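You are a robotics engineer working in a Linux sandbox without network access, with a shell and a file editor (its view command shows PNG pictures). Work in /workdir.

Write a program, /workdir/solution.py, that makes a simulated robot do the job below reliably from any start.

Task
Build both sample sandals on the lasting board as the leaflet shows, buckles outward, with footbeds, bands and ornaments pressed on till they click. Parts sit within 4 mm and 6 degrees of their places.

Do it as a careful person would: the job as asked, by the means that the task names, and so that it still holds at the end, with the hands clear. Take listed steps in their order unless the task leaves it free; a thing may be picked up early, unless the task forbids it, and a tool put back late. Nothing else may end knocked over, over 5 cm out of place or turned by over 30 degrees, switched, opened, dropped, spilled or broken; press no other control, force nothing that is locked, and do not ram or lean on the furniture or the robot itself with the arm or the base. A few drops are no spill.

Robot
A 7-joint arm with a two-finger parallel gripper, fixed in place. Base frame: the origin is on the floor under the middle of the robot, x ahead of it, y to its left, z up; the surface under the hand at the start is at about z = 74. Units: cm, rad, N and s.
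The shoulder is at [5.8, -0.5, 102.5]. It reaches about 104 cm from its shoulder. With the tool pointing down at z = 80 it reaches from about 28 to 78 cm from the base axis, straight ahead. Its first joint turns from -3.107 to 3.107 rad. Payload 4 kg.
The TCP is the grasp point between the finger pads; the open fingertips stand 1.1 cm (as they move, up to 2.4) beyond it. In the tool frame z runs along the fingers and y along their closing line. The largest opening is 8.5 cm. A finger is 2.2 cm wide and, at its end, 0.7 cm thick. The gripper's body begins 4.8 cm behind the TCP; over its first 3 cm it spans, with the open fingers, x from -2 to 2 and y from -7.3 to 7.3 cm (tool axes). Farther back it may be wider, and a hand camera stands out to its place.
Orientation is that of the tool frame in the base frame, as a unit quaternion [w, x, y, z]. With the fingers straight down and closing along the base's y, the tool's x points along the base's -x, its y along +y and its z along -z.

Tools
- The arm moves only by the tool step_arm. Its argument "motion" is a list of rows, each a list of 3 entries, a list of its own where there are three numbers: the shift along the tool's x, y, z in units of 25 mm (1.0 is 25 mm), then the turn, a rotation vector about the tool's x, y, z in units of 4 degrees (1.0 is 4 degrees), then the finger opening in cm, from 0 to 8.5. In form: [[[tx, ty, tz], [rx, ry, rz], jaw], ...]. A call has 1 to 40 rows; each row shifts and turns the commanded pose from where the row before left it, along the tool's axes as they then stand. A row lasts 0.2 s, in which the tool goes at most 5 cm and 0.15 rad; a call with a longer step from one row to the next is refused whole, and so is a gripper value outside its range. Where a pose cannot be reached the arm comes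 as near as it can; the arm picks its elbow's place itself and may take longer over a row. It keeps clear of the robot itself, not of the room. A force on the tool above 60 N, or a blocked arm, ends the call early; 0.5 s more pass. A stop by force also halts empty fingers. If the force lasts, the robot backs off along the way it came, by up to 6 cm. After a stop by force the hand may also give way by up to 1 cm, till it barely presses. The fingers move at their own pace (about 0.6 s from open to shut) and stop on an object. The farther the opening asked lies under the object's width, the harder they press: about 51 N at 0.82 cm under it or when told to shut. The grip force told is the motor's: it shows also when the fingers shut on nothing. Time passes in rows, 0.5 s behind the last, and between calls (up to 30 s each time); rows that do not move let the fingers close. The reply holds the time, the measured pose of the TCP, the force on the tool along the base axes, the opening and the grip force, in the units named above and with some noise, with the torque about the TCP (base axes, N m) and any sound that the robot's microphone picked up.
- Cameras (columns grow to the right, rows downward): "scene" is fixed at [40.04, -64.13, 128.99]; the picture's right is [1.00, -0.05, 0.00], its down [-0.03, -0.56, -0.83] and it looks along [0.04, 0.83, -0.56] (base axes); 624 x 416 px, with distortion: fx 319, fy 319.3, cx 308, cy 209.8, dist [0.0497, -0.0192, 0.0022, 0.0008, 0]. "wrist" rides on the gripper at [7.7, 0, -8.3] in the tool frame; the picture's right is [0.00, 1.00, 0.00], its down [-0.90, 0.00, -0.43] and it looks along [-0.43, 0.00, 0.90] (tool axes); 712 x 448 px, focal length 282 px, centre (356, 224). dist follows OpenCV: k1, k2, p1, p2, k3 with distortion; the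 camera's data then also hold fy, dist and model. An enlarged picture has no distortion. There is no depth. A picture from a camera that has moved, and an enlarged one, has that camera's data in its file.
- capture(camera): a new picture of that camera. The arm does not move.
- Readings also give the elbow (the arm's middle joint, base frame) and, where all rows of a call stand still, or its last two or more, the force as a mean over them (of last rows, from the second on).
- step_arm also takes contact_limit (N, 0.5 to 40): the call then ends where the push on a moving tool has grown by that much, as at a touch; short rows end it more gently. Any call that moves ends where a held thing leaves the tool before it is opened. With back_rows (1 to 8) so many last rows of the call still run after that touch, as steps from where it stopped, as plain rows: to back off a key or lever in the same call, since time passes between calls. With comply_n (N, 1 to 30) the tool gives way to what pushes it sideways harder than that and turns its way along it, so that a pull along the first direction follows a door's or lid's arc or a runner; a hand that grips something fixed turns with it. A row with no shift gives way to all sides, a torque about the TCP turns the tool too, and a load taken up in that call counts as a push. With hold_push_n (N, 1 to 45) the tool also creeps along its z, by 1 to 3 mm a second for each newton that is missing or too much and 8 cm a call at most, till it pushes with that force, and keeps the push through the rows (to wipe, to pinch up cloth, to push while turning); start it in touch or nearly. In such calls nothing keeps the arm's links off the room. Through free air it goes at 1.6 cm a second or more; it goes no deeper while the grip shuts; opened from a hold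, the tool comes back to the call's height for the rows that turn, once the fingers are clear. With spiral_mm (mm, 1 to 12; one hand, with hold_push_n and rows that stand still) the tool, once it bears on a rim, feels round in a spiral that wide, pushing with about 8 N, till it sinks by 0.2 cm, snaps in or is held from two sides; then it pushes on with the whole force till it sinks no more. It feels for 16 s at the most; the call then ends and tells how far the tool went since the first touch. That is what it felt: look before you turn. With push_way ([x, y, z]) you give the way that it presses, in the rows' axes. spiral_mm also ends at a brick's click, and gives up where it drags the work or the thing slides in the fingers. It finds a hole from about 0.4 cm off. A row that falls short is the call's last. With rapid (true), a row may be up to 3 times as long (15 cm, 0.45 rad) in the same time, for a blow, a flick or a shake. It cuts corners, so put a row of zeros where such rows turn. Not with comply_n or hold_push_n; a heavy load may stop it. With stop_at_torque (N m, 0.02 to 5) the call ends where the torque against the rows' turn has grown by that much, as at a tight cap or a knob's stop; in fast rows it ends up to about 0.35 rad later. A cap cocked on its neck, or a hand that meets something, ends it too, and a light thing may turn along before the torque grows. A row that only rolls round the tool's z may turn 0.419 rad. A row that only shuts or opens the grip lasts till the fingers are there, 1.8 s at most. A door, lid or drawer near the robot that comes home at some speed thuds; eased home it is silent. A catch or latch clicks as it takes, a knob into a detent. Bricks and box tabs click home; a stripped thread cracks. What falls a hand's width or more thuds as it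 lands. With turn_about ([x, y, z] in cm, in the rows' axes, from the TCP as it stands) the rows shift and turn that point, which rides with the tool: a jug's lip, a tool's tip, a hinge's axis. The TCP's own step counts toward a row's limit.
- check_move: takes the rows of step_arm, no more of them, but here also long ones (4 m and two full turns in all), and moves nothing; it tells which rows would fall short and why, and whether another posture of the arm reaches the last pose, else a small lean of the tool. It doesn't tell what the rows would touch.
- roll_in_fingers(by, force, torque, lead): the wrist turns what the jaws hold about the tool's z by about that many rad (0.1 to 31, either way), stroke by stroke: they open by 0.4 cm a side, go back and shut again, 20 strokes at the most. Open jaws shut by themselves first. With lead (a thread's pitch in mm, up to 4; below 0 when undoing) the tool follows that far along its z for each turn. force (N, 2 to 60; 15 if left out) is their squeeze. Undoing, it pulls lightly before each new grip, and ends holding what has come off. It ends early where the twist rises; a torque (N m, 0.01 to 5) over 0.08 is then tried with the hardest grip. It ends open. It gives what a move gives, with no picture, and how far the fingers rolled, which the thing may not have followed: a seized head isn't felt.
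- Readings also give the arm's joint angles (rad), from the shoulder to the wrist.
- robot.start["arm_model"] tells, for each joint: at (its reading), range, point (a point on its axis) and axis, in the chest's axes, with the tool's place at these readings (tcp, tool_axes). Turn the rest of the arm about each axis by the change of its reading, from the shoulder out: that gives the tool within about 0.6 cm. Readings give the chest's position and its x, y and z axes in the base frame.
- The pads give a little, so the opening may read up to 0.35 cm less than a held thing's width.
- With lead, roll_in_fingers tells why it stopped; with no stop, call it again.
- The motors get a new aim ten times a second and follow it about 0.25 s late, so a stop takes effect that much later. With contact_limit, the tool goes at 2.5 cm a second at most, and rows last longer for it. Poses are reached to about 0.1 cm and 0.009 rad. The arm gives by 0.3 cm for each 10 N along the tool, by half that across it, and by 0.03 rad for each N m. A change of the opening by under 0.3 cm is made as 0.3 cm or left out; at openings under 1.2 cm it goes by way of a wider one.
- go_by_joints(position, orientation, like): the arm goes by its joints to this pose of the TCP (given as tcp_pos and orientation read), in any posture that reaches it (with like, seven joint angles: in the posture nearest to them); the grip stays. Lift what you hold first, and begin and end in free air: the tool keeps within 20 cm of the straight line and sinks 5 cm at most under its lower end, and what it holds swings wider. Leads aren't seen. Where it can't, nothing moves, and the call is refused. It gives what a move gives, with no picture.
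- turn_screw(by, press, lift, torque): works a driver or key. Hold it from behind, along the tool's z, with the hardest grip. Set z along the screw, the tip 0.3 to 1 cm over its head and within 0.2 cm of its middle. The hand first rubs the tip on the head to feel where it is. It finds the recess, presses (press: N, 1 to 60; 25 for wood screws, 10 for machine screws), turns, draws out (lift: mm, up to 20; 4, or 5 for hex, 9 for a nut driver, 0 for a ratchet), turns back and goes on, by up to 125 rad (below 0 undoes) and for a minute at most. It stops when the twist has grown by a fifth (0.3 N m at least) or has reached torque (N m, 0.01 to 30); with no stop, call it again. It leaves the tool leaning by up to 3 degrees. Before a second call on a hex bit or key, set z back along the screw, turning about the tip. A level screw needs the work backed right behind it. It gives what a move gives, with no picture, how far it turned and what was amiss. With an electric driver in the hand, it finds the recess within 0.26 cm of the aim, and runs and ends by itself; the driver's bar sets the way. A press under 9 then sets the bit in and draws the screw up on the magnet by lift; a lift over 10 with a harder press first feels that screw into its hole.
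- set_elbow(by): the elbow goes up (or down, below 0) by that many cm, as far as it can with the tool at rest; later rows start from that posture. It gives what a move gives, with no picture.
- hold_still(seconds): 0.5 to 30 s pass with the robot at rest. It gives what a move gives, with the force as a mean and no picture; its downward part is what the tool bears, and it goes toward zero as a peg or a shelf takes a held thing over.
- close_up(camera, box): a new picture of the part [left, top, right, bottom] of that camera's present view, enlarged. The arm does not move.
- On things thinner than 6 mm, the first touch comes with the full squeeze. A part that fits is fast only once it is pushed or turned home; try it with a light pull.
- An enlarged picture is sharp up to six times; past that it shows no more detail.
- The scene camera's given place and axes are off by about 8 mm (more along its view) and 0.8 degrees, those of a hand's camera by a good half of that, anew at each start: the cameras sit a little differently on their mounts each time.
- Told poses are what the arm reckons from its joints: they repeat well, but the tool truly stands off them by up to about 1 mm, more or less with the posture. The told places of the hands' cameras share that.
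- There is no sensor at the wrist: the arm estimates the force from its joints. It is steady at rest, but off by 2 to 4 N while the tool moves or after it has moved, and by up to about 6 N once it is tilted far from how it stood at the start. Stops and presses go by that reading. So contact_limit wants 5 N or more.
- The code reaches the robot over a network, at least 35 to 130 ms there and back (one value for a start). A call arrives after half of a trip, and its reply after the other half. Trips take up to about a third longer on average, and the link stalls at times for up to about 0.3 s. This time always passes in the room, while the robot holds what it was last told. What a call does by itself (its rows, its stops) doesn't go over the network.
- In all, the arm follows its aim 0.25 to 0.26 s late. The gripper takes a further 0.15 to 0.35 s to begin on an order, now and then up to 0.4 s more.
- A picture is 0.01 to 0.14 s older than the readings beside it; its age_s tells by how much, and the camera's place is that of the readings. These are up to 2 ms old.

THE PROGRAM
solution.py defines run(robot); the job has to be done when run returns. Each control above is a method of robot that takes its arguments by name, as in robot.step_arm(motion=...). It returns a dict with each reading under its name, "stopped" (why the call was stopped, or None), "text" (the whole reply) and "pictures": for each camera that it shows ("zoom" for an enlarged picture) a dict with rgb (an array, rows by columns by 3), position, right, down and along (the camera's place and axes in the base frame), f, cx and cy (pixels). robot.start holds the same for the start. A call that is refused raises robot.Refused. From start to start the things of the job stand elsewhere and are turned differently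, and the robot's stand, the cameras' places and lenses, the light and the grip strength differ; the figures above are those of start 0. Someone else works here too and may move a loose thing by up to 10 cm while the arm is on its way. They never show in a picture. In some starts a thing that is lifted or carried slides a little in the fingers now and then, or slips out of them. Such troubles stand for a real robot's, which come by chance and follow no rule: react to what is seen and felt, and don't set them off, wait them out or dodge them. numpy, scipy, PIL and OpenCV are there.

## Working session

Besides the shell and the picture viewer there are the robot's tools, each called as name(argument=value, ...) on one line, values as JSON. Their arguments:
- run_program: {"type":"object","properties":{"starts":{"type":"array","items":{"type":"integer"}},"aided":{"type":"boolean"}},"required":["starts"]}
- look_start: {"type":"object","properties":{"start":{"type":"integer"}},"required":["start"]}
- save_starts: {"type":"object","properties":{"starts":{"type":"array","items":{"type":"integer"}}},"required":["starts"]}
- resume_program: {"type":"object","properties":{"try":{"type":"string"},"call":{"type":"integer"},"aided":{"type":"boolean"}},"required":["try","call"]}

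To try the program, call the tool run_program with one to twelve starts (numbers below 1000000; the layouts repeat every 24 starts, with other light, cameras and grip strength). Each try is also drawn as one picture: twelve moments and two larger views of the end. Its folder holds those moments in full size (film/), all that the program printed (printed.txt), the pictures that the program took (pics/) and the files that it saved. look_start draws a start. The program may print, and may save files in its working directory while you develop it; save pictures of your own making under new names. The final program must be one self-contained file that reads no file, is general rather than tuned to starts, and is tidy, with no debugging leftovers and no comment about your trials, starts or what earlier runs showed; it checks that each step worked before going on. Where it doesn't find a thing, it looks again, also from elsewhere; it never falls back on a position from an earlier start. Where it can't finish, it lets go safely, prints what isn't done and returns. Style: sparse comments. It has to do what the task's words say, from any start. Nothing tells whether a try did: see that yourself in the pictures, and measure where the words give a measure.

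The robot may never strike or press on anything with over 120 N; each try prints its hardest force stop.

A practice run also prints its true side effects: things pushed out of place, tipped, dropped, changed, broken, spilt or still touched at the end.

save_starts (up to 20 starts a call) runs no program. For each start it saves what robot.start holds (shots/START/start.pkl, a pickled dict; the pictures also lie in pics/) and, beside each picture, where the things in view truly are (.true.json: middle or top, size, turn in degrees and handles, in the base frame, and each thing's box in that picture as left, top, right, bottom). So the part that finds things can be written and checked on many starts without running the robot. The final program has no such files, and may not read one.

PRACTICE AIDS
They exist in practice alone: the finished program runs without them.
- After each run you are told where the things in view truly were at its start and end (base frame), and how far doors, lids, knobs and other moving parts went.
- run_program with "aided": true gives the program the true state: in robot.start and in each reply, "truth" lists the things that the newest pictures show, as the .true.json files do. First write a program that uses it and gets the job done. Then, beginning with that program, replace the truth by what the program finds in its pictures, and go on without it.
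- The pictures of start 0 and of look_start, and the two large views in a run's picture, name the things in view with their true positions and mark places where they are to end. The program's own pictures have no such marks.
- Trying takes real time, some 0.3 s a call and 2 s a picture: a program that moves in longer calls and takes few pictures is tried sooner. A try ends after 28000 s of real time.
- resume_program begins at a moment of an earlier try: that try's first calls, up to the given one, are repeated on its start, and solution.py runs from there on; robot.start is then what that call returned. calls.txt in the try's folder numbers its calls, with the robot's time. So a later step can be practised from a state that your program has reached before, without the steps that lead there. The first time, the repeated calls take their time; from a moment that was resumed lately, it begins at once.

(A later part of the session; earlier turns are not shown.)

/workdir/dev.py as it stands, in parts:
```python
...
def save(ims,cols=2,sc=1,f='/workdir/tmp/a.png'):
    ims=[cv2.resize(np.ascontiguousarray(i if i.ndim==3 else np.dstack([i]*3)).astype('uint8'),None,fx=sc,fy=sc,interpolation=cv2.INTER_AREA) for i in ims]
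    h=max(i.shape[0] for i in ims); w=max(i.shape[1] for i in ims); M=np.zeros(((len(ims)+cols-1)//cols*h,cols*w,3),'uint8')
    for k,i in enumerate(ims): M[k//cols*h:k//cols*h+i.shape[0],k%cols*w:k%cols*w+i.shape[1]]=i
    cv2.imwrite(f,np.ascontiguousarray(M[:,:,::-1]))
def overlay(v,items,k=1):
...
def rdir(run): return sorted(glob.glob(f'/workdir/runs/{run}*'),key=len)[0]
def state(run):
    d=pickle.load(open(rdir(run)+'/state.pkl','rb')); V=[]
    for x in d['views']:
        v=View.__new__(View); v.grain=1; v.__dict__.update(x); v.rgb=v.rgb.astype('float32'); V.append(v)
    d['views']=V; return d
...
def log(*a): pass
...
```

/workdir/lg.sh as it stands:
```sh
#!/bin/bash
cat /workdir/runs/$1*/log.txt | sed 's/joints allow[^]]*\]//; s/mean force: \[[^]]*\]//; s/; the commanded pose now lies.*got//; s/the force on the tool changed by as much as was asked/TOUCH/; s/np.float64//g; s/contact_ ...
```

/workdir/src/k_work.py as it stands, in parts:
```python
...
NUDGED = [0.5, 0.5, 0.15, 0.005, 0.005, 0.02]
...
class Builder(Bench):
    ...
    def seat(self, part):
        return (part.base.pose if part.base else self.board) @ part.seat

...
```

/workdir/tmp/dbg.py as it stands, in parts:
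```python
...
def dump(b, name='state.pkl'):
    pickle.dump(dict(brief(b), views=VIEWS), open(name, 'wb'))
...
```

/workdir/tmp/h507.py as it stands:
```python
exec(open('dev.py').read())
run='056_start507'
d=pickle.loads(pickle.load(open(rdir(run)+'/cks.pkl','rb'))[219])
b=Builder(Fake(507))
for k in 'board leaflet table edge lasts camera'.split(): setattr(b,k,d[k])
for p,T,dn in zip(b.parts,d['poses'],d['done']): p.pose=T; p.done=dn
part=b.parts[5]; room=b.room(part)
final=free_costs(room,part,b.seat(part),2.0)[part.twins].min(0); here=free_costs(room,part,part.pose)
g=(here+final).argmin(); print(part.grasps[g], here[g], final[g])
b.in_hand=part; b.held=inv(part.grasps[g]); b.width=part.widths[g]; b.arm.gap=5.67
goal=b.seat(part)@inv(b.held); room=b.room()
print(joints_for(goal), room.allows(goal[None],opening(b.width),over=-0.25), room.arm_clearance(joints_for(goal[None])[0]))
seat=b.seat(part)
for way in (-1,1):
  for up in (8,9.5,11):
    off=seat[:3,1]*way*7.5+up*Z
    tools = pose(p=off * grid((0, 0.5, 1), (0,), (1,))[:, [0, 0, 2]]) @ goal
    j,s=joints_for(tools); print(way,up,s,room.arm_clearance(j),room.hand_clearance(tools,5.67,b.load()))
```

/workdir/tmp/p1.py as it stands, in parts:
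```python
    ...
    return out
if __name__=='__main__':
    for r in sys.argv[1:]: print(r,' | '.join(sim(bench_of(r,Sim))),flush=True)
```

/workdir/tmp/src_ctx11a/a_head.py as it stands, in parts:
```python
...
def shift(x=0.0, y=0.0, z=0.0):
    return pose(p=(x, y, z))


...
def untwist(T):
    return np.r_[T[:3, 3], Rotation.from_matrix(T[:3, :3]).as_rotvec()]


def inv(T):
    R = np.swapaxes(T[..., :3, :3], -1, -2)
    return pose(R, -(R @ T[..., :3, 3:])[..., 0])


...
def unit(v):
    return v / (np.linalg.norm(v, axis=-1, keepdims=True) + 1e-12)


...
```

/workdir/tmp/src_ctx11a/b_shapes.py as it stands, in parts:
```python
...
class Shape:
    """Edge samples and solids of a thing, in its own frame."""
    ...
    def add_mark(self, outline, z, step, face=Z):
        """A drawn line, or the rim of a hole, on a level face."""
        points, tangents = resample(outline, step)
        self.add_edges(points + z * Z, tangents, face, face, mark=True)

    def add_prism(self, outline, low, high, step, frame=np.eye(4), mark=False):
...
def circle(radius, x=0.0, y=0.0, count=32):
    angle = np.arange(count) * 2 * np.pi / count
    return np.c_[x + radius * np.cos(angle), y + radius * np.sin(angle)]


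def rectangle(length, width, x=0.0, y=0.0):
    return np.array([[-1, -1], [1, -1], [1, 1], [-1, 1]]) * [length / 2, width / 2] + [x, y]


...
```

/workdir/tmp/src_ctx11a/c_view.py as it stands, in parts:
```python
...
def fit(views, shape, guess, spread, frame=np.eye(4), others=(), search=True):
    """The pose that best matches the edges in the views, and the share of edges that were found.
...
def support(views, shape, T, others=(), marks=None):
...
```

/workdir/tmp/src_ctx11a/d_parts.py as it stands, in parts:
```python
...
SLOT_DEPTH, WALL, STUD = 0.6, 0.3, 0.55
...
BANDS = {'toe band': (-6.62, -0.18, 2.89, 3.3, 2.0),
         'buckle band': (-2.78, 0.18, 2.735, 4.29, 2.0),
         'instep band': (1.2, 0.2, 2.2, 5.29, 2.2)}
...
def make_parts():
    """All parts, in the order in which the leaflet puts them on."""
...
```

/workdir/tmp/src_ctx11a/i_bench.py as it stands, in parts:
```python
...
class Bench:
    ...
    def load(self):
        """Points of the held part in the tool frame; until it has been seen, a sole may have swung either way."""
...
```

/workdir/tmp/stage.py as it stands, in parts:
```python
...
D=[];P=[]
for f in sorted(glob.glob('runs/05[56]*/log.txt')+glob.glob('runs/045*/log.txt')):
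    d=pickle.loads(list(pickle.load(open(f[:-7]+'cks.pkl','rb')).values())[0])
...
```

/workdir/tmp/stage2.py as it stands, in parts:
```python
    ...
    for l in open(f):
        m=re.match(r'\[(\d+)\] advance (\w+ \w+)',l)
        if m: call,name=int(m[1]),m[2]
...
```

```bash
cd /workdir; sed -e 's/056_start507/057_start525/; s/\[219\]/[206]/; s/Fake(507)/Fake(525)/; s/5.67/7.5/g; s/(8,9.5,11)/(8,9.5,11,12.5,14)/' tmp/h507.py > tmp/h525.py; python3 tmp/h525.py; ./lg.sh 057_start522 | grep -v swing | awk '/advance left instep/{c++} c>=2' | head -100 | cut -c1-130 | grep -v "view"
```

```text
[[-0.992 -0.041 -0.122 -5.451]
 [-0.041  0.999 -0.005  0.029]
 [ 0.122 -0.    -0.993  1.834]
 [ 0.     0.     0.     1.   ]] 0.5418535098036121 1.5144033980442182
(array([ 0.351,  1.156,  0.   ,  0.723, -0.038,  1.38 ,  2.839]), np.float64(0.010687401175934585)) [ True] [5.819]
-1 8 [ 0.017 -0.036 -0.09 ] [7.602 8.499 9.097] (array([ 0.881,  1.022, -0.218]), array([13.803, 13.734, 13.666]))
-1 9.5 [ 0.019 -0.035 -0.09 ] [7.739 8.674 9.224] (array([2.381, 2.522, 1.282]), array([14.56 , 14.491, 14.423]))
-1 11 [ 0.02  -0.034 -0.089] [7.831 8.814 9.332] (array([3.881, 4.022, 2.782]), array([15.317, 15.249, 15.18 ]))
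-1 12.5 [ 0.022 -0.032 -0.088] [7.866 8.913 9.419] (array([5.381, 5.522, 4.282]), array([16.075, 16.006, 15.938]))
-1 14 [ 0.024 -0.031 -0.087] [7.832 8.965 9.481] (array([6.881, 7.022, 5.782]), array([16.832, 16.763, 16.695]))
1 8 [ 0.017  0.071 -0.071] [7.601 6.392 4.836] (array([0.873, 1.06 , 2.64 ]), array([13.799, 13.867, 13.936]))
1 9.5 [ 0.019  0.073 -0.176] [7.739 6.419 4.253] (array([2.373, 2.56 , 4.14 ]), array([14.556, 14.625, 14.693]))
1 11 [ 0.02   0.075 -0.3  ] [7.83  6.403 3.46 ] (array([3.873, 4.06 , 5.64 ]), array([15.313, 15.382, 15.451]))
1 12.5 [ 0.022  0.014 -0.3  ] [7.866 6.328 3.928] (array([5.373, 5.56 , 7.14 ]), array([16.071, 16.139, 16.208]))
1 14 [ 0.024 -0.073 -0.3  ] [7.832 6.147 4.389] (array([6.873, 7.06 , 8.64 ]), array([16.828, 16.897, 16.965]))
[221] advance left instep band (63.87,5.87,75.10 y135.0 t90.0) direct 2.16 here 0.0 final 0.02
[221] pick [1.46 0.   3.11] width 4.7 lean 40.0
[222]  s 3  [60.86, 5.95, 84.12] F [-0.6, 1.4, -0.8] gap 6.08 0.0   
[224] sight (63.87,5.87,75.10 y135.0 t90.0) (63.84,5.82,75.10 y133.8 t90.0) 1.0
[225]  s 1  [61.57, 3.7, 82.02] F [-1.0, 1.6, 1.2] gap 6.08 0.0  
[226]  s 14 {'cl': 6} [61.63, 3.68, 76.62] F [-0.4, 1.3, 1.5] gap 6.08 0.1  
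[227]  s 3  [61.63, 3.68, 76.63] F [-0.3, 1.3, 1.8] gap 4.68 39.9   
[228]  s 5  [61.66, 3.69, 83.15] F [-1.1, 3.1, -0.2] gap 4.68 40.4  
[228] hover [-4.7  0.  -0.1]
[232] in hand 0 [0.03 -0.02 0.02 | -0.1 0.1 0.1] 0.99
[232] base (71.99,22.90,77.47 y89.4 t0.4) [0.27 -0.02 0.05 | 0.0 -0.1 -0.2] 0.77
[233]  s 2  [71.94, 22.7, 84.71] F [-1.1, 1.9, 1.2] gap 4.68 40.5  
[234]  s 7 {'cl': 6} [71.93, 22.68, 82.14] F [-1.9, 1.3, 3.4] gap 4.68 40.2  
[235]  s 2  [71.93, 22.68, 82.11] F [-2.0, 1.4, 3.3] gap 4.68 40.0   
[236]  s 9 {'cl': 6} [71.96, 22.74, 81.62] F [-1.2, 1.3, 1.9] gap 4.68 40.2 stopped in row 9: TOUCH
[237]  s 6 {'cl': 6} [71.97, 22.73, 81.62] F [-2.0, 2.3, 1.7] gap 4.68 39.9 stopped in row 5: TOUCH
[237] touched [0.03 0.03 0.59]
[238]  s 4  [72.01, 22.75, 81.61] F [-4.4, 1.3, 9.2] gap 4.68 39.9  
[239]  s 4  [72.0, 22.76, 81.52] F [-6.5, 1.0, 15.4] gap 4.68 40.6  
[240]  s 3  [72.02, 22.74, 81.48] F [-6.0, -0.7, 17.5] gap 4.68 40.2  
[241]  s 2  [71.97, 22.75, 81.49] F [-0.1, 1.2, 3.8] gap 4.68 40.4  
[241] guided [0.03 0.05 0.46]
[242]  s 2 {'hold_push_n': 16.0, 'spiral_mm': 3, 'push_way': [0.76, 0.0, 0.65]} [71.3, 22.45, 81.13] F [-1.7, 1.3, 4.7] gap 4.68 4
[242] felt [-0.64 -0.25  0.1 ]
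[243]  s 4  [71.34, 22.5, 81.01] F [-4.8, 0.5, 11.2] gap 4.68 41.0  
[244]  s 4  [71.37, 22.52, 80.79] F [-6.5, -0.5, 17.0] gap 4.68 40.3  
[245]  s 3  [71.43, 22.51, 80.78] F [-5.6, 0.5, 20.1] gap 4.68 41.2  
[246]  s 4  [71.47, 22.53, 80.74] F [-7.0, 0.1, 26.0] gap 4.68 41.0  
[247]  s 4  [71.46, 22.52, 80.72] F [-6.2, 0.4, 33.0] gap 4.68 41.4  
[248]  s 3  [71.48, 22.52, 80.76] F [-3.2, 0.4, 7.3] gap 4.68 41.4  
[248] pressed [-0.46 -0.18 -0.27]
[249] in hand 0 [-0.09 0.03 -0.10 | 0.3 -0.0 -0.6] 0.99
[249] unclicked 0.8 0.15
[250]  s 7  [71.49, 22.58, 84.37] F [-0.6, 1.5, -1.2] gap 4.68 41.4  
[250] hover [-4.7  0.  -0. ]
[252] in hand 0 [0.01 0.00 -0.01 | 0.0 -0.0 -0.1] 0.98
[252] base (72.26,22.88,77.51 y89.2 t0.3) [0.03 -0.10 0.01 | 0.0 -0.0 0.2] 0.72
[253]  s 2  [71.97, 22.57, 84.55] F [-0.4, 1.4, 1.4] gap 4.68 40.6  
[254]  s 7 {'cl': 6} [72.01, 22.53, 82.01] F [-1.4, 1.5, 1.3] gap 4.68 41.0  
[255]  s 2  [72.01, 22.55, 82.06] F [-1.4, 1.4, 1.3] gap 4.68 41.4   
[256]  s 9 {'cl': 6} [72.05, 22.61, 81.48] F [-1.6, 2.0, 2.2] gap 4.68 41.2 stopped in row 9: TOUCH
[257]  s 6 {'cl': 6} [72.05, 22.62, 81.48] F [-1.8, 1.6, 2.7] gap 4.68 41.4 stopped in row 5: TOUCH
[257] touched [0.05 0.05 0.57]
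[258]  s 4  [72.1, 22.63, 81.46] F [-4.1, 0.0, 11.5] gap 4.68 41.2  
[259]  s 3  [72.1, 22.62, 81.47] F [-4.1, 0.9, 14.6] gap 4.68 41.1  
[260]  s 2  [72.09, 22.63, 81.4] F [-3.8, 1.0, 15.3] gap 4.68 41.4  
[261]  s 2  [72.1, 22.62, 81.39] F [-3.6, 0.9, 15.9] gap 4.68 41.3  
[262]  s 2  [72.12, 22.62, 81.42] F [-0.3, 1.7, 2.8] gap 4.68 40.9  
[262] guided [0.12 0.05 0.51]
[263]  s 2 {'hold_push_n': 16.0, 'spiral_mm': 3, 'push_way': [0.76, -0.01, 0.65]} [71.55, 22.46, 81.06] F [-2.1, 1.4, 4.6] gap 4.6
[263] felt [-0.45 -0.11  0.15]
[264]  s 4  [71.54, 22.47, 81.02] F [-6.1, -0.2, 11.7] gap 4.68 40.9  
[265]  s 4  [71.54, 22.48, 80.8] F [-6.0, 0.5, 15.0] gap 4.68 41.3  
[266]  s 3  [71.54, 22.49, 80.79] F [-6.6, 0.4, 19.1] gap 4.68 41.3  
[267]  s 4  [71.56, 22.48, 80.8] F [-8.3, -0.9, 24.5] gap 4.68 41.4  
[268]  s 4  [71.57, 22.5, 80.78] F [-6.3, -0.3, 31.1] gap 4.68 41.7  
[269]  s 4  [71.62, 22.47, 80.76] F [-6.9, 0.2, 37.0] gap 4.68 42.1  
[270]  s 4  [71.64, 22.49, 80.74] F [-10.0, -1.4, 44.1] gap 4.68 42.1  
[271]  s 3  [71.66, 22.51, 80.89] F [-4.8, -0.4, 7.4] gap 4.68 41.6 stopped in row 3: the arm was blocked (hand on something outsi
[272]  s 1  [71.69, 22.5, 80.94] F [-4.0, 0.5, 6.2] gap 4.68 42.4   stops so far: 1
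[272] pressed [-0.31 -0.07  0.03]
[273] in hand 1 [0.11 0.00 -0.12 | 0.0 -4.8 -0.1] 0.98
[273] unclicked 0.78 0.3
[274]  s 7  [71.74, 22.54, 84.24] F [-1.8, 1.5, -0.4] gap 4.68 41.2   stops so far: 1
[274] hover [-4.7  0.  -0.4]
[276] in hand 0 [0.01 -0.00 -0.00 | 0.0 -0.1 0.0] 0.99
[276] base (72.29,22.78,77.52 y89.4 t0.3) [-0.00 -0.05 -0.01 | 0.0 -0.0 -0.0] 0.74
[277]  s 2  [72.14, 22.52, 84.58] F [-0.2, 1.5, 0.3] gap 4.68 42.0   stops so far: 1
[278]  s 7 {'cl': 6} [72.15, 22.48, 82.05] F [-2.3, 2.5, 3.2] gap 4.68 41.6   stops so far: 1
[279]  s 2  [72.15, 22.51, 82.08] F [-2.4, 2.8, 3.0] gap 4.68 41.9    stops so far: 1
[280]  s 9 {'cl': 6} [72.2, 22.52, 81.5] F [-2.1, 2.7, 2.8] gap 4.68 41.3 stopped in row 9: TOUCH
[281]  s 6 {'cl': 6} [72.22, 22.54, 81.5] F [-1.7, 1.7, 3.1] gap 4.68 41.9 stopped in row 6: TOUCH
[281] touched [0.06 0.03 0.6 ]
[282]  s 4  [72.24, 22.54, 81.47] F [-4.5, 1.4, 11.8] gap 4.68 42.3   stops so far: 1
[283]  s 3  [72.25, 22.54, 81.41] F [-6.4, 0.9, 14.9] gap 4.68 41.9   stops so far: 1
[284]  s 3  [72.18, 22.55, 81.19] F [-4.9, 0.6, 13.7] gap 4.68 42.3   stops so far: 1
[285]  s 3  [72.13, 22.56, 80.99] F [-6.6, 0.1, 15.4] gap 4.68 42.0   stops so far: 1
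[286]  s 2  [72.14, 22.56, 80.98] F [-1.3, 0.9, 3.6] gap 4.68 42.5   stops so far: 1
[286] guided [-0.02  0.05  0.08]
[287]  s 4  [72.13, 22.57, 80.96] F [-4.8, -0.8, 11.1] gap 4.68 41.7   stops so far: 1
[288]  s 4  [72.12, 22.58, 80.88] F [-7.8, -1.3, 17.2] gap 4.68 42.2   stops so far: 1
[289]  s 4  [72.17, 22.59, 80.85] F [-10.1, -1.5, 24.0] gap 4.68 42.5   stops so far: 1
[290]  s 4  [72.18, 22.57, 80.82] F [-9.8, -0.3, 31.7] gap 4.68 41.6   stops so far: 1
[291]  s 4  [72.19, 22.59, 80.81] F [-12.7, -1.4, 41.6] gap 4.68 41.8   stops so far: 1
[292]  s 4  [72.19, 22.59, 80.81] F [-10.4, 0.2, 46.1] gap 4.68 41.5   stops so far: 1
[293]  s 3  [72.14, 22.58, 80.86] F [-4.7, 0.7, 6.1] gap 4.68 42.3 stopped in row 3: the arm was blocked (hand on something outsid
[294]  s 1  [72.19, 22.59, 80.86] F [-3.9, -0.5, 3.8] gap 4.68 41.7   stops so far: 2
[294] pressed [ 0.03  0.08 -0.04]
[295] in hand 5 [0.86 -0.00 -0.27 | -0.1 -23.9 0.3] 0.98
[295] unclicked 2.09 0.78
[296]  s 7  [72.3, 22.55, 84.42] F [-1.3, 1.3, -0.4] gap 4.68 41.9   stops so far: 2
[296] hover [-4.1  0.  -2.3]
```

```bash
cd /workdir; ./lg.sh 057_start522 | grep -v swing | awk '/^\[296\]/{c=1} c' | head -28 | cut -c1-130 | grep -v "view"; cat > tmp/v522.py <<'E'
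exec(open('dev.py').read())
d=state('057_start522'); V={v.call:v for v in d['views']}
print([c for c in V if 228<c<320])
save([overlay(V[c],[]) for c in (232,249,273,295)],2,0.9)
E
python3 tmp/v522.py
```

```text
[296]  s 7  [72.3, 22.55, 84.42] F [-1.3, 1.3, -0.4] gap 4.68 41.9   stops so far: 2
[296] hover [-4.1  0.  -2.3]
[298] in hand 0 [0.00 0.00 -0.00 | 0.0 -0.0 -0.0] 0.96
[298] base (72.28,22.72,77.51 y89.4 t0.2) [-0.03 0.04 0.01 | -0.0 -0.0 0.1] 0.87
[299]  s 2  [73.07, 22.51, 84.56] F [0.8, 0.7, -0.8] gap 4.68 41.7   stops so far: 2
[300]  s 7 {'cl': 6} [73.06, 22.61, 82.12] F [-2.3, 1.6, 2.9] gap 4.68 41.1   stops so far: 2
[301]  s 2  [73.07, 22.61, 82.11] F [-2.2, 1.8, 2.8] gap 4.68 41.8    stops so far: 2
[302]  s 9 {'cl': 6} [72.98, 22.6, 81.39] F [-0.8, 2.1, 1.2] gap 4.68 41.4 stopped in row 9: TOUCH
[303]  s 5 {'cl': 6} [72.98, 22.59, 80.98] F [-2.8, 1.8, 2.4] gap 4.68 41.9 stopped in row 5: TOUCH
[303] touched [-0.06  0.04  0.01]
[304]  s 4  [72.99, 22.6, 80.96] F [-6.5, 0.6, 10.7] gap 4.68 42.3   stops so far: 2
[305]  s 4  [73.0, 22.61, 80.95] F [-10.6, -0.9, 19.5] gap 4.68 41.0   stops so far: 2
[306]  s 4  [73.0, 22.63, 80.94] F [-8.6, -0.9, 24.1] gap 4.68 41.7   stops so far: 2
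[307]  s 4  [72.97, 22.62, 80.9] F [-11.5, -1.2, 31.5] gap 4.68 42.2   heard: snap stops so far: 2
[308]  s 3  [72.98, 22.62, 80.91] F [-2.1, 2.1, 1.7] gap 4.68 42.0   stops so far: 2
[308] pressed [-0.06  0.07 -0.06]
[309]  s 3  [72.97, 22.62, 80.9] F [-1.2, 2.3, 1.8] gap 6.08 0.0    stops so far: 2
[310]  s 4  [72.95, 22.69, 87.29] F [-1.0, 1.9, 0.6] gap 6.08 0.1   stops so far: 2
[311] inspect [-0.01 -0.06 -0.00 | -0.1 -0.1 0.0] 0.56
[311] inspect [0.16 -0.07 -0.06 | 0.0 0.1 -0.2] 0.97
[311] miss 0.19 0.06 True
[311] CHECKPOINT left instep band
[311] advance right instep band (56.98,50.79,75.10 y177.0 t90.0) direct inf here 0.0 final 0.12
[311] pick [1.49 0.   2.06] width 4.7 lean 16.0
[312]  s 3  [72.91, 22.69, 87.4] F [-0.7, 1.5, 0.4] gap 6.08 0.1    stops so far: 2
[232, 249, 252, 273, 276, 295, 298, 311, 315]
```

View /workdir/tmp/a.png

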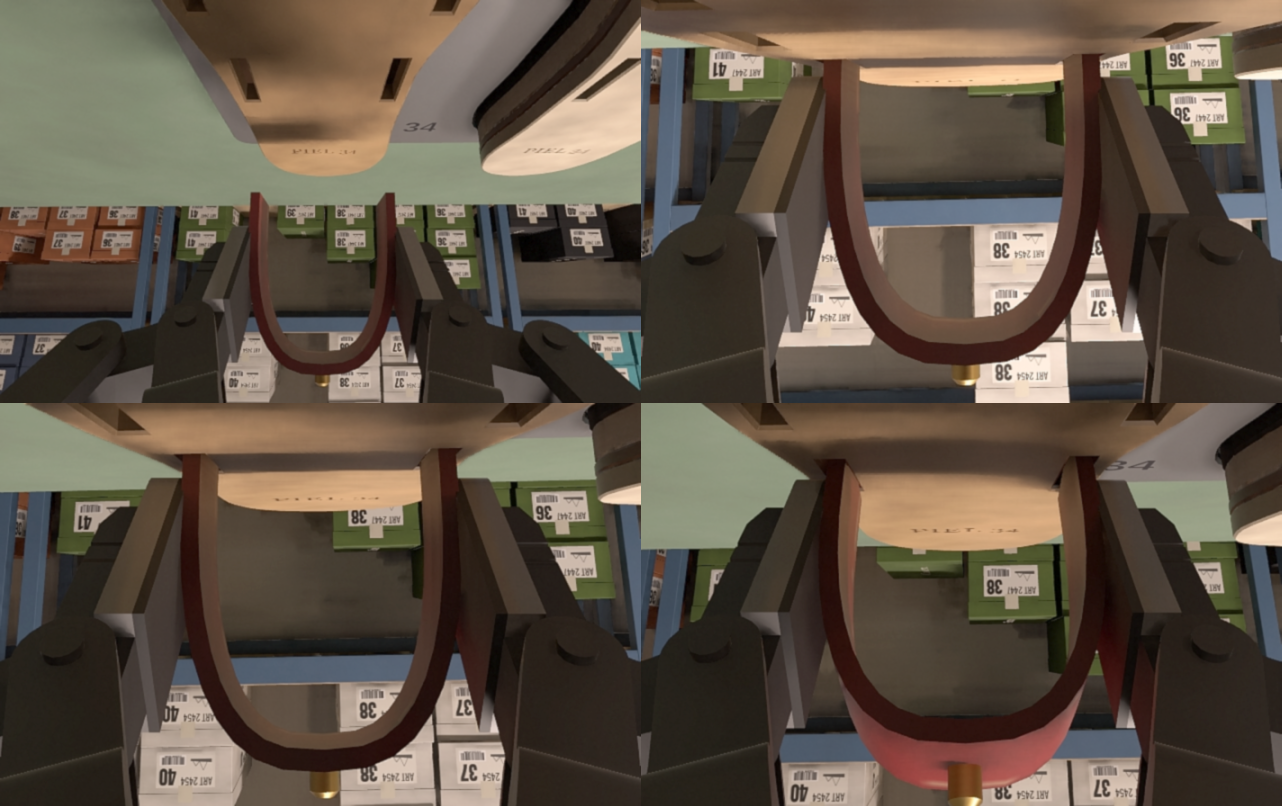

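```bash
cd /workdir; cat > tmp/v522.py <<'E'
exec(open('dev.py').read())
run='057_start522'
d=state(run); V={v.call:v for v in d['views']}
ck=pickle.loads(pickle.load(open(rdir(run)+'/cks.pkl','rb'))[221])
P=make_parts(); fb=P[4]; T0=ck['poses'][4]; band=P[6]
others=[(p.shape,T) for p,T,dn in zip(P,ck['poses'],ck['done']) if dn and p is not fb]
level=shift(*fb.shape.points.mean(0)); ims=[]
for c in (232,252,276,298):
    v=V[c]; T,s=fit([v],fb.shape,T0,NUDGED,level,others)
    print(c,T[:3,3],np.degrees(untwist(T)[3:]),s,support([v],fb.shape,T,others,True), v.camera[:3,3])
    if c in (232,298): ims.append(overlay(v,[(fb.shape,T,others)],2)[:520,200:1400])
save(ims,1,1)
E
python3 tmp/v522.py
```

```text
232 [72.255 22.876 77.513] [-0.028  0.306 -0.801] 0.782051282051282 0.6666666666666666 [63.211 22.755 84.372]
252 [72.249 22.774 77.524] [-0.026  0.318 -0.545] 0.7284768211920529 0.5882352941176471 [63.572 22.71  84.3  ]
276 [72.253 22.728 77.521] [-0.027  0.332 -0.621] 0.7465753424657534 0.65625 [63.776 22.479 85.324]
298 [72.271 22.763 77.511] [-0.036  0.363 -0.547] 0.8455882352941176 0.8571428571428571 [65.971 22.467 89.982]
```

View /workdir/tmp/a.png

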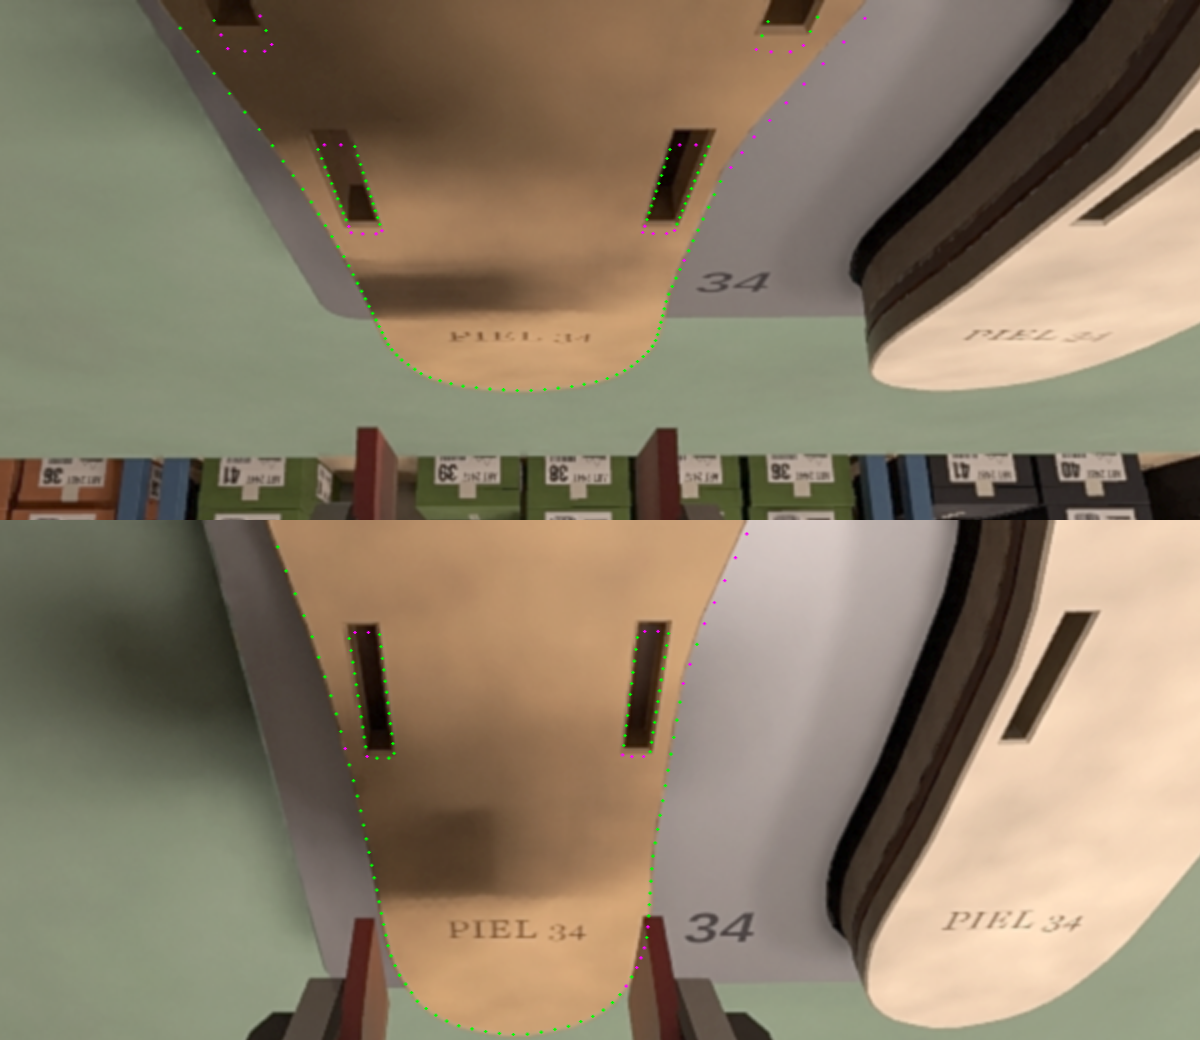

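```bash
cd /workdir; cat > tmp/slots.py <<'E'
exec(open('dev.py').read())
import re
from multiprocessing import Pool
P=make_parts()
def slot_shape(part,grow=0.0,z=0.97):
    x,y,half,_,breadth=BANDS[part.kind]; s=Shape()
    for leg in (-half,half):
        s.add_mark(rectangle(breadth+0.17+2*grow,0.47+2*grow,x,part.side*y+leg),z,0.07)
    return s
def job(f):
    run=f[5:-8]; out=[]
    d=state(run); V={v.call:v for v in d['views']}; cks=pickle.load(open(f[:-7]+'cks.pkl','rb'))
    L=open(f).read().split('\n'); name=None
    for i,l in enumerate(L):
        m=re.match(r'\[(\d+)\] advance (\w+ \w+)',l)
        if m: name=m[2]; c0=int(m[1])
        m=re.match(r'\[(\d+)\] base \((.*?),(.*?),(.*?) y(.*?) t.*?\) \[(.*)\] (.*)',l)
        if m and name.split()[1] in ('toe','instep','buckle') and '] base' not in L[i+1]:
            part=next(p for p in P if p.name.startswith(name)); v=V[int(m[1])]
            ck=pickle.loads(cks[max(c for c in cks if c<=int(m[1]))]); k=P.index(part.base)
            others=[(p.shape,T) for p,T,dn in zip(P,ck['poses'],ck['done']) if dn and p is not part.base]
            T0=ck['poses'][k]
            T,s=fit([v],part.base.shape,T0,NUDGED,shift(*part.base.shape.points.mean(0)),others)
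            res={}
            for l2 in L[i+1:]:
                if 'hover' in l2 or 'CHECKPOINT' in l2: break
                m2=re.match(r'\[\d+\] (touched|guided|felt|pressed) \[(.*)\]',l2)
                if m2: res[m2[1]]=T[:3,:3].T@np.array(list(map(float,m2[2].split())))
                if 'snap' in l2: res['snap']=1
            sh=slot_shape(part)
            try:
                S,s2=fit([v],sh,T,[0.35,0.1,0.01,0.001,0.001,0.005],shift(*sh.points.mean(0)),others)
            except Trouble: S,s2=T,0
            dd=(inv(T@part.seat)@S@part.seat)[:3,3]; dd=part.seat[:3,:3]@dd
            el=np.degrees(np.arcsin(unit(v.camera[:3,3]-(T@part.seat)[:3,3])[2]))
            side=np.sign((v.camera[:3,3]-(T@part.seat)[:3,3])@T[:3,0])
            out.append(dict(run=run,name=name,call=int(m[1]),T=T,s=s,s2=s2,dd=dd,el=el,side=side,res=res,prior=(inv(T)@T0)[:3,3]))
    return out
if __name__=='__main__':
    F=sorted(glob.glob('runs/05[5-7]*/log.txt')+glob.glob('runs/045*/log.txt'))
    with Pool(2) as Q: R=sum(Q.map(job,F),[])
    pickle.dump(R,open('tmp/slots.pkl','wb'))
    for r in R:
        res=r['res']; bad='guided' in res or 'snap' not in res
        if bad or abs(r['dd'][0])>0.15: print(r['run'][9:],r['name'],r['call'],'el %.0f %+d s %.2f %.2f'%(r['el'],r['side'],r['s'],r['s2']),'local',r['dd'][:2].round(2),' '.join(k[0]+str(np.round(x,2)) for k,x in res.items()))
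    print(len(R))
    for side in (-1,1):
      for lo,hi in ((0,45),(45,60),(60,91)):
        x=np.array([r['dd'][:2] for r in R if r['side']==side and lo<=r['el']<hi]).reshape(-1,2)
        if len(x): print(side,lo,hi,len(x),x.mean(0),x.std(0))
E
time OMP_NUM_THREADS=1 python3 tmp/slots.py
```

```text
62 right toe 463 el 46 -1 s 0.91 0.91 local [-0.01 -0.  ] t[-0.03  0.07  0.73] g[-0.15  0.02  0.24] p[-0.25  0.09 -0.25]
66 left instep 280 el 31 -1 s 0.76 0.98 local [-0.15  0.01] t[-0.07 -0.01  0.56] g[-0.13  0.02  0.05] s1 p[-0.16  0.06 -0.11]
66 right instep 308 el 31 -1 s 0.88 0.92 local [-0.13  0.  ] t[-0.05 -0.01  0.39] g[0.01 0.04 0.05] s1 p[-0.03  0.06 -0.08]
67 right instep 235 el 41 -1 s 0.76 0.96 local [-0.28 -0.  ] t[0.01 0.02 0.6 ] g[-0.22  0.09 -0.01] p[-0.22  0.13 -0.37]
67 right instep 254 el 59 -1 s 0.86 0.99 local [-0.18 -0.  ] t[-0.07 -0.01  0.02] s1 p[-0.14 -0.06 -0.16]
71 right instep 244 el 37 -1 s 0.77 0.99 local [-0.27  0.  ] t[0.02 0.01 0.6 ] g[-0.09  0.06 -0.  ] p[-0.05  0.05 -0.26]
71 right instep 266 el 58 -1 s 0.85 0.99 local [-0.18 -0.  ] t[-0.06 -0.    0.48] s1 g[-0.16 -0.01 -0.1 ]
373 left instep 251 el 87 -1 s 0.74 0.98 local [-0.    0.01] t[0.04 0.07 0.47] g[-0.    0.06  0.08] s1 p[ 0.02  0.04 -0.17]
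373 right buckle 371 el 68 -1 s 0.76 0.77 local [-0. -0.] t[-0.05  0.12  0.66] g[-0.05  0.17  0.66] f[-0.04 -0.28  0.07] s1 p[ 0.02 -0.28 -0.14]
412 right instep 268 el 39 -1 s 0.84 0.99 local [-0.22  0.  ] t[ 0.04 -0.03  0.58] g[-0.1  -0.01  0.02] p[-0.05  0.07 -0.27]
412 right instep 289 el 59 -1 s 0.83 0.99 local [-0. -0.] t[-0.04  0.04  0.43] g[-0.07  0.03  0.02] s1 p[-0.09  0.01 -0.17]
504 left instep 255 el 39 -1 s 0.90 0.85 local [-0.11  0.01] t[-0.01  0.05  0.52] s1 g[-0.09  0.08 -0.09]
504 right instep 293 el 36 -1 s 0.90 0.96 local [-0.13  0.  ] t[-0.05  0.02  0.43] g[-0.05 -0.02  0.04] s1 p[-0.09 -0.01 -0.13]
506 left instep 239 el 87 -1 s 0.80 0.99 local [-0.05  0.01] t[0.02 0.03 0.03] p[ 0.1   0.02 -0.33]
511 right instep 280 el 36 -1 s 0.91 0.94 local [-0.1   0.01] t[0.01 0.03 0.51] g[ 0.05 -0.    0.06] s1 p[ 0.08  0.03 -0.1 ]
512 right toe 416 el 47 -1 s 0.90 1.00 local [-0.01 -0.  ] t[0.01 0.   0.05] p[ 0.09 -0.01 -0.25]
514 right toe 1220 el 42 -1 s 0.78 0.97 local [-0.11  0.  ] t[0.02 0.02 0.27] p[-0.09  0.06 -0.29]
516 right instep 273 el 41 -1 s 0.73 1.00 local [-0.29  0.01] t[-0.02  0.01  0.6 ] g[-0.15  0.03  0.07] p[-0.23  0.04 -0.21]
516 right instep 297 el 61 -1 s 0.84 0.99 local [-0.24  0.  ] t[-0.09  0.04  0.53] s1 g[-0.18  0.05 -0.06]
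518 left instep 222 el 86 -1 s 0.74 0.91 local [-0.06  0.01] t[ 0.01 -0.02  0.5 ] g[-0.06  0.    0.08] s1 p[-0.06  0.01 -0.07]
519 right instep 248 el 36 -1 s 0.81 1.00 local [-0.26  0.  ] t[-0.01  0.07  0.62] g[-0.08  0.05  0.41] f[-0.26  0.01 -0.09] s1 p[-0.15  0.03 -0.27]
522 left instep 232 el 32 -1 s 0.78 0.98 local [-0.33  0.  ] t[0.03 0.03 0.59] g[0.03 0.05 0.46] f[-0.64 -0.26  0.1 ] p[-0.46 -0.19 -0.27]
522 left instep 252 el 33 -1 s 0.73 0.90 local [-0.34  0.  ] t[0.05 0.05 0.57] g[0.12 0.05 0.51] f[-0.45 -0.11  0.15] p[-0.31 -0.07  0.03]
522 left instep 276 el 37 -1 s 0.75 0.96 local [-0.3 -0. ] t[0.06 0.03 0.6 ] g[-0.02  0.05  0.08] p[ 0.03  0.08 -0.04]
522 left instep 298 el 58 -1 s 0.85 1.00 local [-0.16  0.01] t[-0.06  0.04  0.01] s1 p[-0.06  0.07 -0.06]
523 right instep 239 el 42 -1 s 0.72 1.00 local [-0.35 -0.  ] t[0.01 0.02 0.59] g[-0.13  0.07  0.47] f[-0.59 -0.12  0.06] s1 p[-0.51 -0.13 -0.15]
524 right instep 243 el 35 -1 s 0.91 0.94 local [-0.09 -0.  ] t[-0.01  0.07  0.41] g[-0.01 -0.02  0.03] s1 p[ 0.02 -0.01 -0.22]
248
-1 0 45 98 [-0.075  0.003] [0.082 0.01 ]
-1 45 60 35 [-0.044  0.001] [0.047 0.005]
-1 60 91 74 [-0.018  0.004] [0.044 0.005]
1 60 91 41 [0.036 0.005] [0.028 0.005]
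real	0m24.655s
user	0m37.452s
sys	0m8.121s
```

```bash
cd /workdir; cat > tmp/studs.py <<'E'
exec(open('dev.py').read())
import re
from multiprocessing import Pool
P=make_parts()
def stud_shape(part):
    s=Shape(); s.add_prism(circle(0.225,count=16),0,STUD-0.05,0.05,shift(*part.base.top),mark=True)
    return s
def job(f):
    run=f[5:-8]; out=[]
    d=state(run); V={v.call:v for v in d['views']}; cks=pickle.load(open(f[:-7]+'cks.pkl','rb'))
    L=open(f).read().split('\n'); name=None
    for i,l in enumerate(L):
        m=re.match(r'\[(\d+)\] advance (\w+ \w+)',l)
        if m: name=m[2]; c0=int(m[1])
        if '] pick ' in l: pk=l.split('width')[1]
        if '] in hand' in l: ih=l.split('in hand')[1]
        m=re.match(r'\[(\d+)\] base \((.*?),(.*?),(.*?) y(.*?) t.*?\) \[(.*)\] (.*)',l)
        if m and name.split()[1] in ('concho','flower') and '] base' not in L[i+1]:
            part=next(p for p in P if p.name.startswith(name)); v=V[int(m[1])]
            ck=pickle.loads(cks[max(c for c in cks if c<=int(m[1]))]); k=P.index(part.base)
            others=[(p.shape,T) for p,T,dn in zip(P,ck['poses'],ck['done']) if dn and p is not part.base]
            T0=ck['poses'][k]
            T,s=fit([v],part.base.shape,T0,NUDGED,shift(*part.base.shape.points.mean(0)),others)
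            res={}
            for l2 in L[i+1:]:
                if 'hover' in l2 or 'CHECKPOINT' in l2: break
                m2=re.match(r'\[\d+\] (touched|guided|felt|pressed) \[(.*)\]',l2)
                if m2: res[m2[1]]=np.array(list(map(float,m2[2].split())))
                if 'snap' in l2: res['snap']=1
            sh=stud_shape(part)
            try:
                S,s2=fit([v],sh,T,[0.2,0.2,0.01,0.001,0.001,0.001],shift(*sh.points.mean(0)),others)
            except Trouble: S,s2=T,0
            dd=(S@part.seat-T@part.seat)[:3,3]
            el=np.degrees(np.arcsin(unit(v.camera[:3,3]-(T@part.seat)[:3,3])[2]))
            out.append(dict(run=run,name=name,call=int(m[1]),T=T,s=s,s2=s2,dd=dd,el=el,res=res,pk=pk,ih=ih,prior=(T0-T)[:3,3]))
    return out
if __name__=='__main__':
    F=sorted(glob.glob('runs/05[5-7]*/log.txt')+glob.glob('runs/045*/log.txt'))
    with Pool(2) as Q: R=sum(Q.map(job,F),[])
    pickle.dump(R,open('tmp/studs.pkl','wb'))
    for r in R:
        res=r['res']; bad='felt' in res or 'snap' not in res
        if bad or np.abs(r['dd']).max()>0.1: print(r['run'][9:],r['name'],r['call'],r['pk'],'el %.0f s %.2f %.2f'%(r['el'],r['s'],r['s2']),'local',r['dd'][:2].round(2),'prior',r['prior'].round(2),' '.join(k[0]+str(np.round(x,2)) for k,x in res.items()),r['ih'])
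    print(len(R),sum('guided' in r['res'] for r in R)); x=np.array([r['dd'] for r in R]); print(x.mean(0),x.std(0))
E
time OMP_NUM_THREADS=1 python3 tmp/studs.py
```

```text
63 left flower 471  2.7 lean -0.0 el 73 s 0.97 0.97 local [0.03 0.  ] prior [-0.16 -0.08 -0.02] t[0.09 0.01 0.39] g[0.16 0.03 0.4 ] s1 f[-0.27  0.19 -0.11]  0 [-0.07 -0.00 0.02 | 0.0 -0.1 -0.0] 0.98
71 right concho 437  2.4 lean -0.0 el 71 s 0.90 0.89 local [-0.01 -0.02] prior [-0.12 -0.04  0.06] t[0.06 0.05 0.13] g[0.09 0.06 0.13] f[-0.2   0.19  0.1 ] s1 p[-0.19  0.15 -0.1 ]  0 [-0.08 0.04 0.02 | -0.0 -0.2 -0.0] 0.99
305 right flower 480  2.7 lean -0.0 el 71 s 0.94 0.95 local [0.06 0.  ] prior [-0.18 -0.15 -0.07] t[0.05 0.05 0.33] g[0.11 0.05 0.32] s1 f[-0.21 -0.07 -0.15]  12 [-0.09 -0.07 0.07 | -0.1 0.2 15.4] 0.86
334 right concho 435  2.4 lean -14.0 el 61 s 0.95 0.92 local [ 0.   -0.01] prior [-0.23  0.1   0.  ] t[0.04 0.05 0.14] g[0.04 0.04 0.15] f[0.09 0.03 0.14] s1 p[0.06 0.01 0.02]  0 [-0.03 -0.03 0.05 | -0.1 -0.1 -0.0] 0.99
373 left concho 472  2.4 lean -0.0 el 71 s 0.95 0.95 local [ 0.04 -0.02] prior [-0.    0.09  0.06] t[ 0.05 -0.01  0.13] g[ 0.03 -0.01  0.14] s1 f[-0.3  -0.01 -0.  ]  0 [-0.04 0.06 0.03 | -0.0 0.0 -0.0] 0.96
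511 right concho 459  2.4 lean -7.0 el 69 s 0.94 0.95 local [ 0.   -0.01] prior [0.07 0.11 0.04] t[ 0.05 -0.01  0.4 ] g[0.1  0.02 0.4 ] s1 f[-0.01  0.14 -0.11]  0 [-0.06 0.01 0.08 | 0.0 0.2 -0.0] 0.97
515 right flower 544  2.7 lean -0.0 el 73 s 0.94 0.92 local [ 0.04 -0.01] prior [ 0.11 -0.04  0.03] t[ 0.01 -0.1   0.33] g[ 0.04 -0.07  0.35] s1 f[-0.09  0.07 -0.14]  1 [-0.35 -0.04 0.12 | 0.2 -1.0 -14.5] 0.95
516 right flower 546  2.7 lean 0.0 el 71 s 0.95 0.94 local [ 0.05 -0.01] prior [ 0.06 -0.2  -0.08] t[0.01 0.05 0.36] g[0.08 0.06 0.34] s1 f[-0.23 -0.07 -0.13]  1 [-0.07 0.00 0.10 | -0.2 -1.1 15.9] 0.97
525 left concho 558  2.4 lean -7.0 el 66 s 0.97 0.97 local [-0.    0.01] prior [ 0.03  0.11 -0.  ] t[0.07 0.06 0.45] g[0.15 0.16 0.43] f[ 0.1   1.23 -0.61] p[ 0.12  1.2  -0.58]  0 [-0.08 -0.03 0.09 | 0.0 0.2 -0.0] 0.98
525 left concho 597  2.4 lean -7.0 el 66 s 0.96 0.97 local [-0.   -0.01] prior [-0.02 -0.01 -0.01] t[0.04 0.1  0.43] g[0.05 0.14 0.39] s1 f[-0.07 -0.35 -0.09]  0 [-0.08 -0.04 0.09 | -0.0 0.2 -0.0] 0.97
157 39
[ 0.025 -0.004 -0.   ] [0.023 0.015 0.   ]
real	0m19.340s
user	0m28.115s
sys	0m6.396s
```

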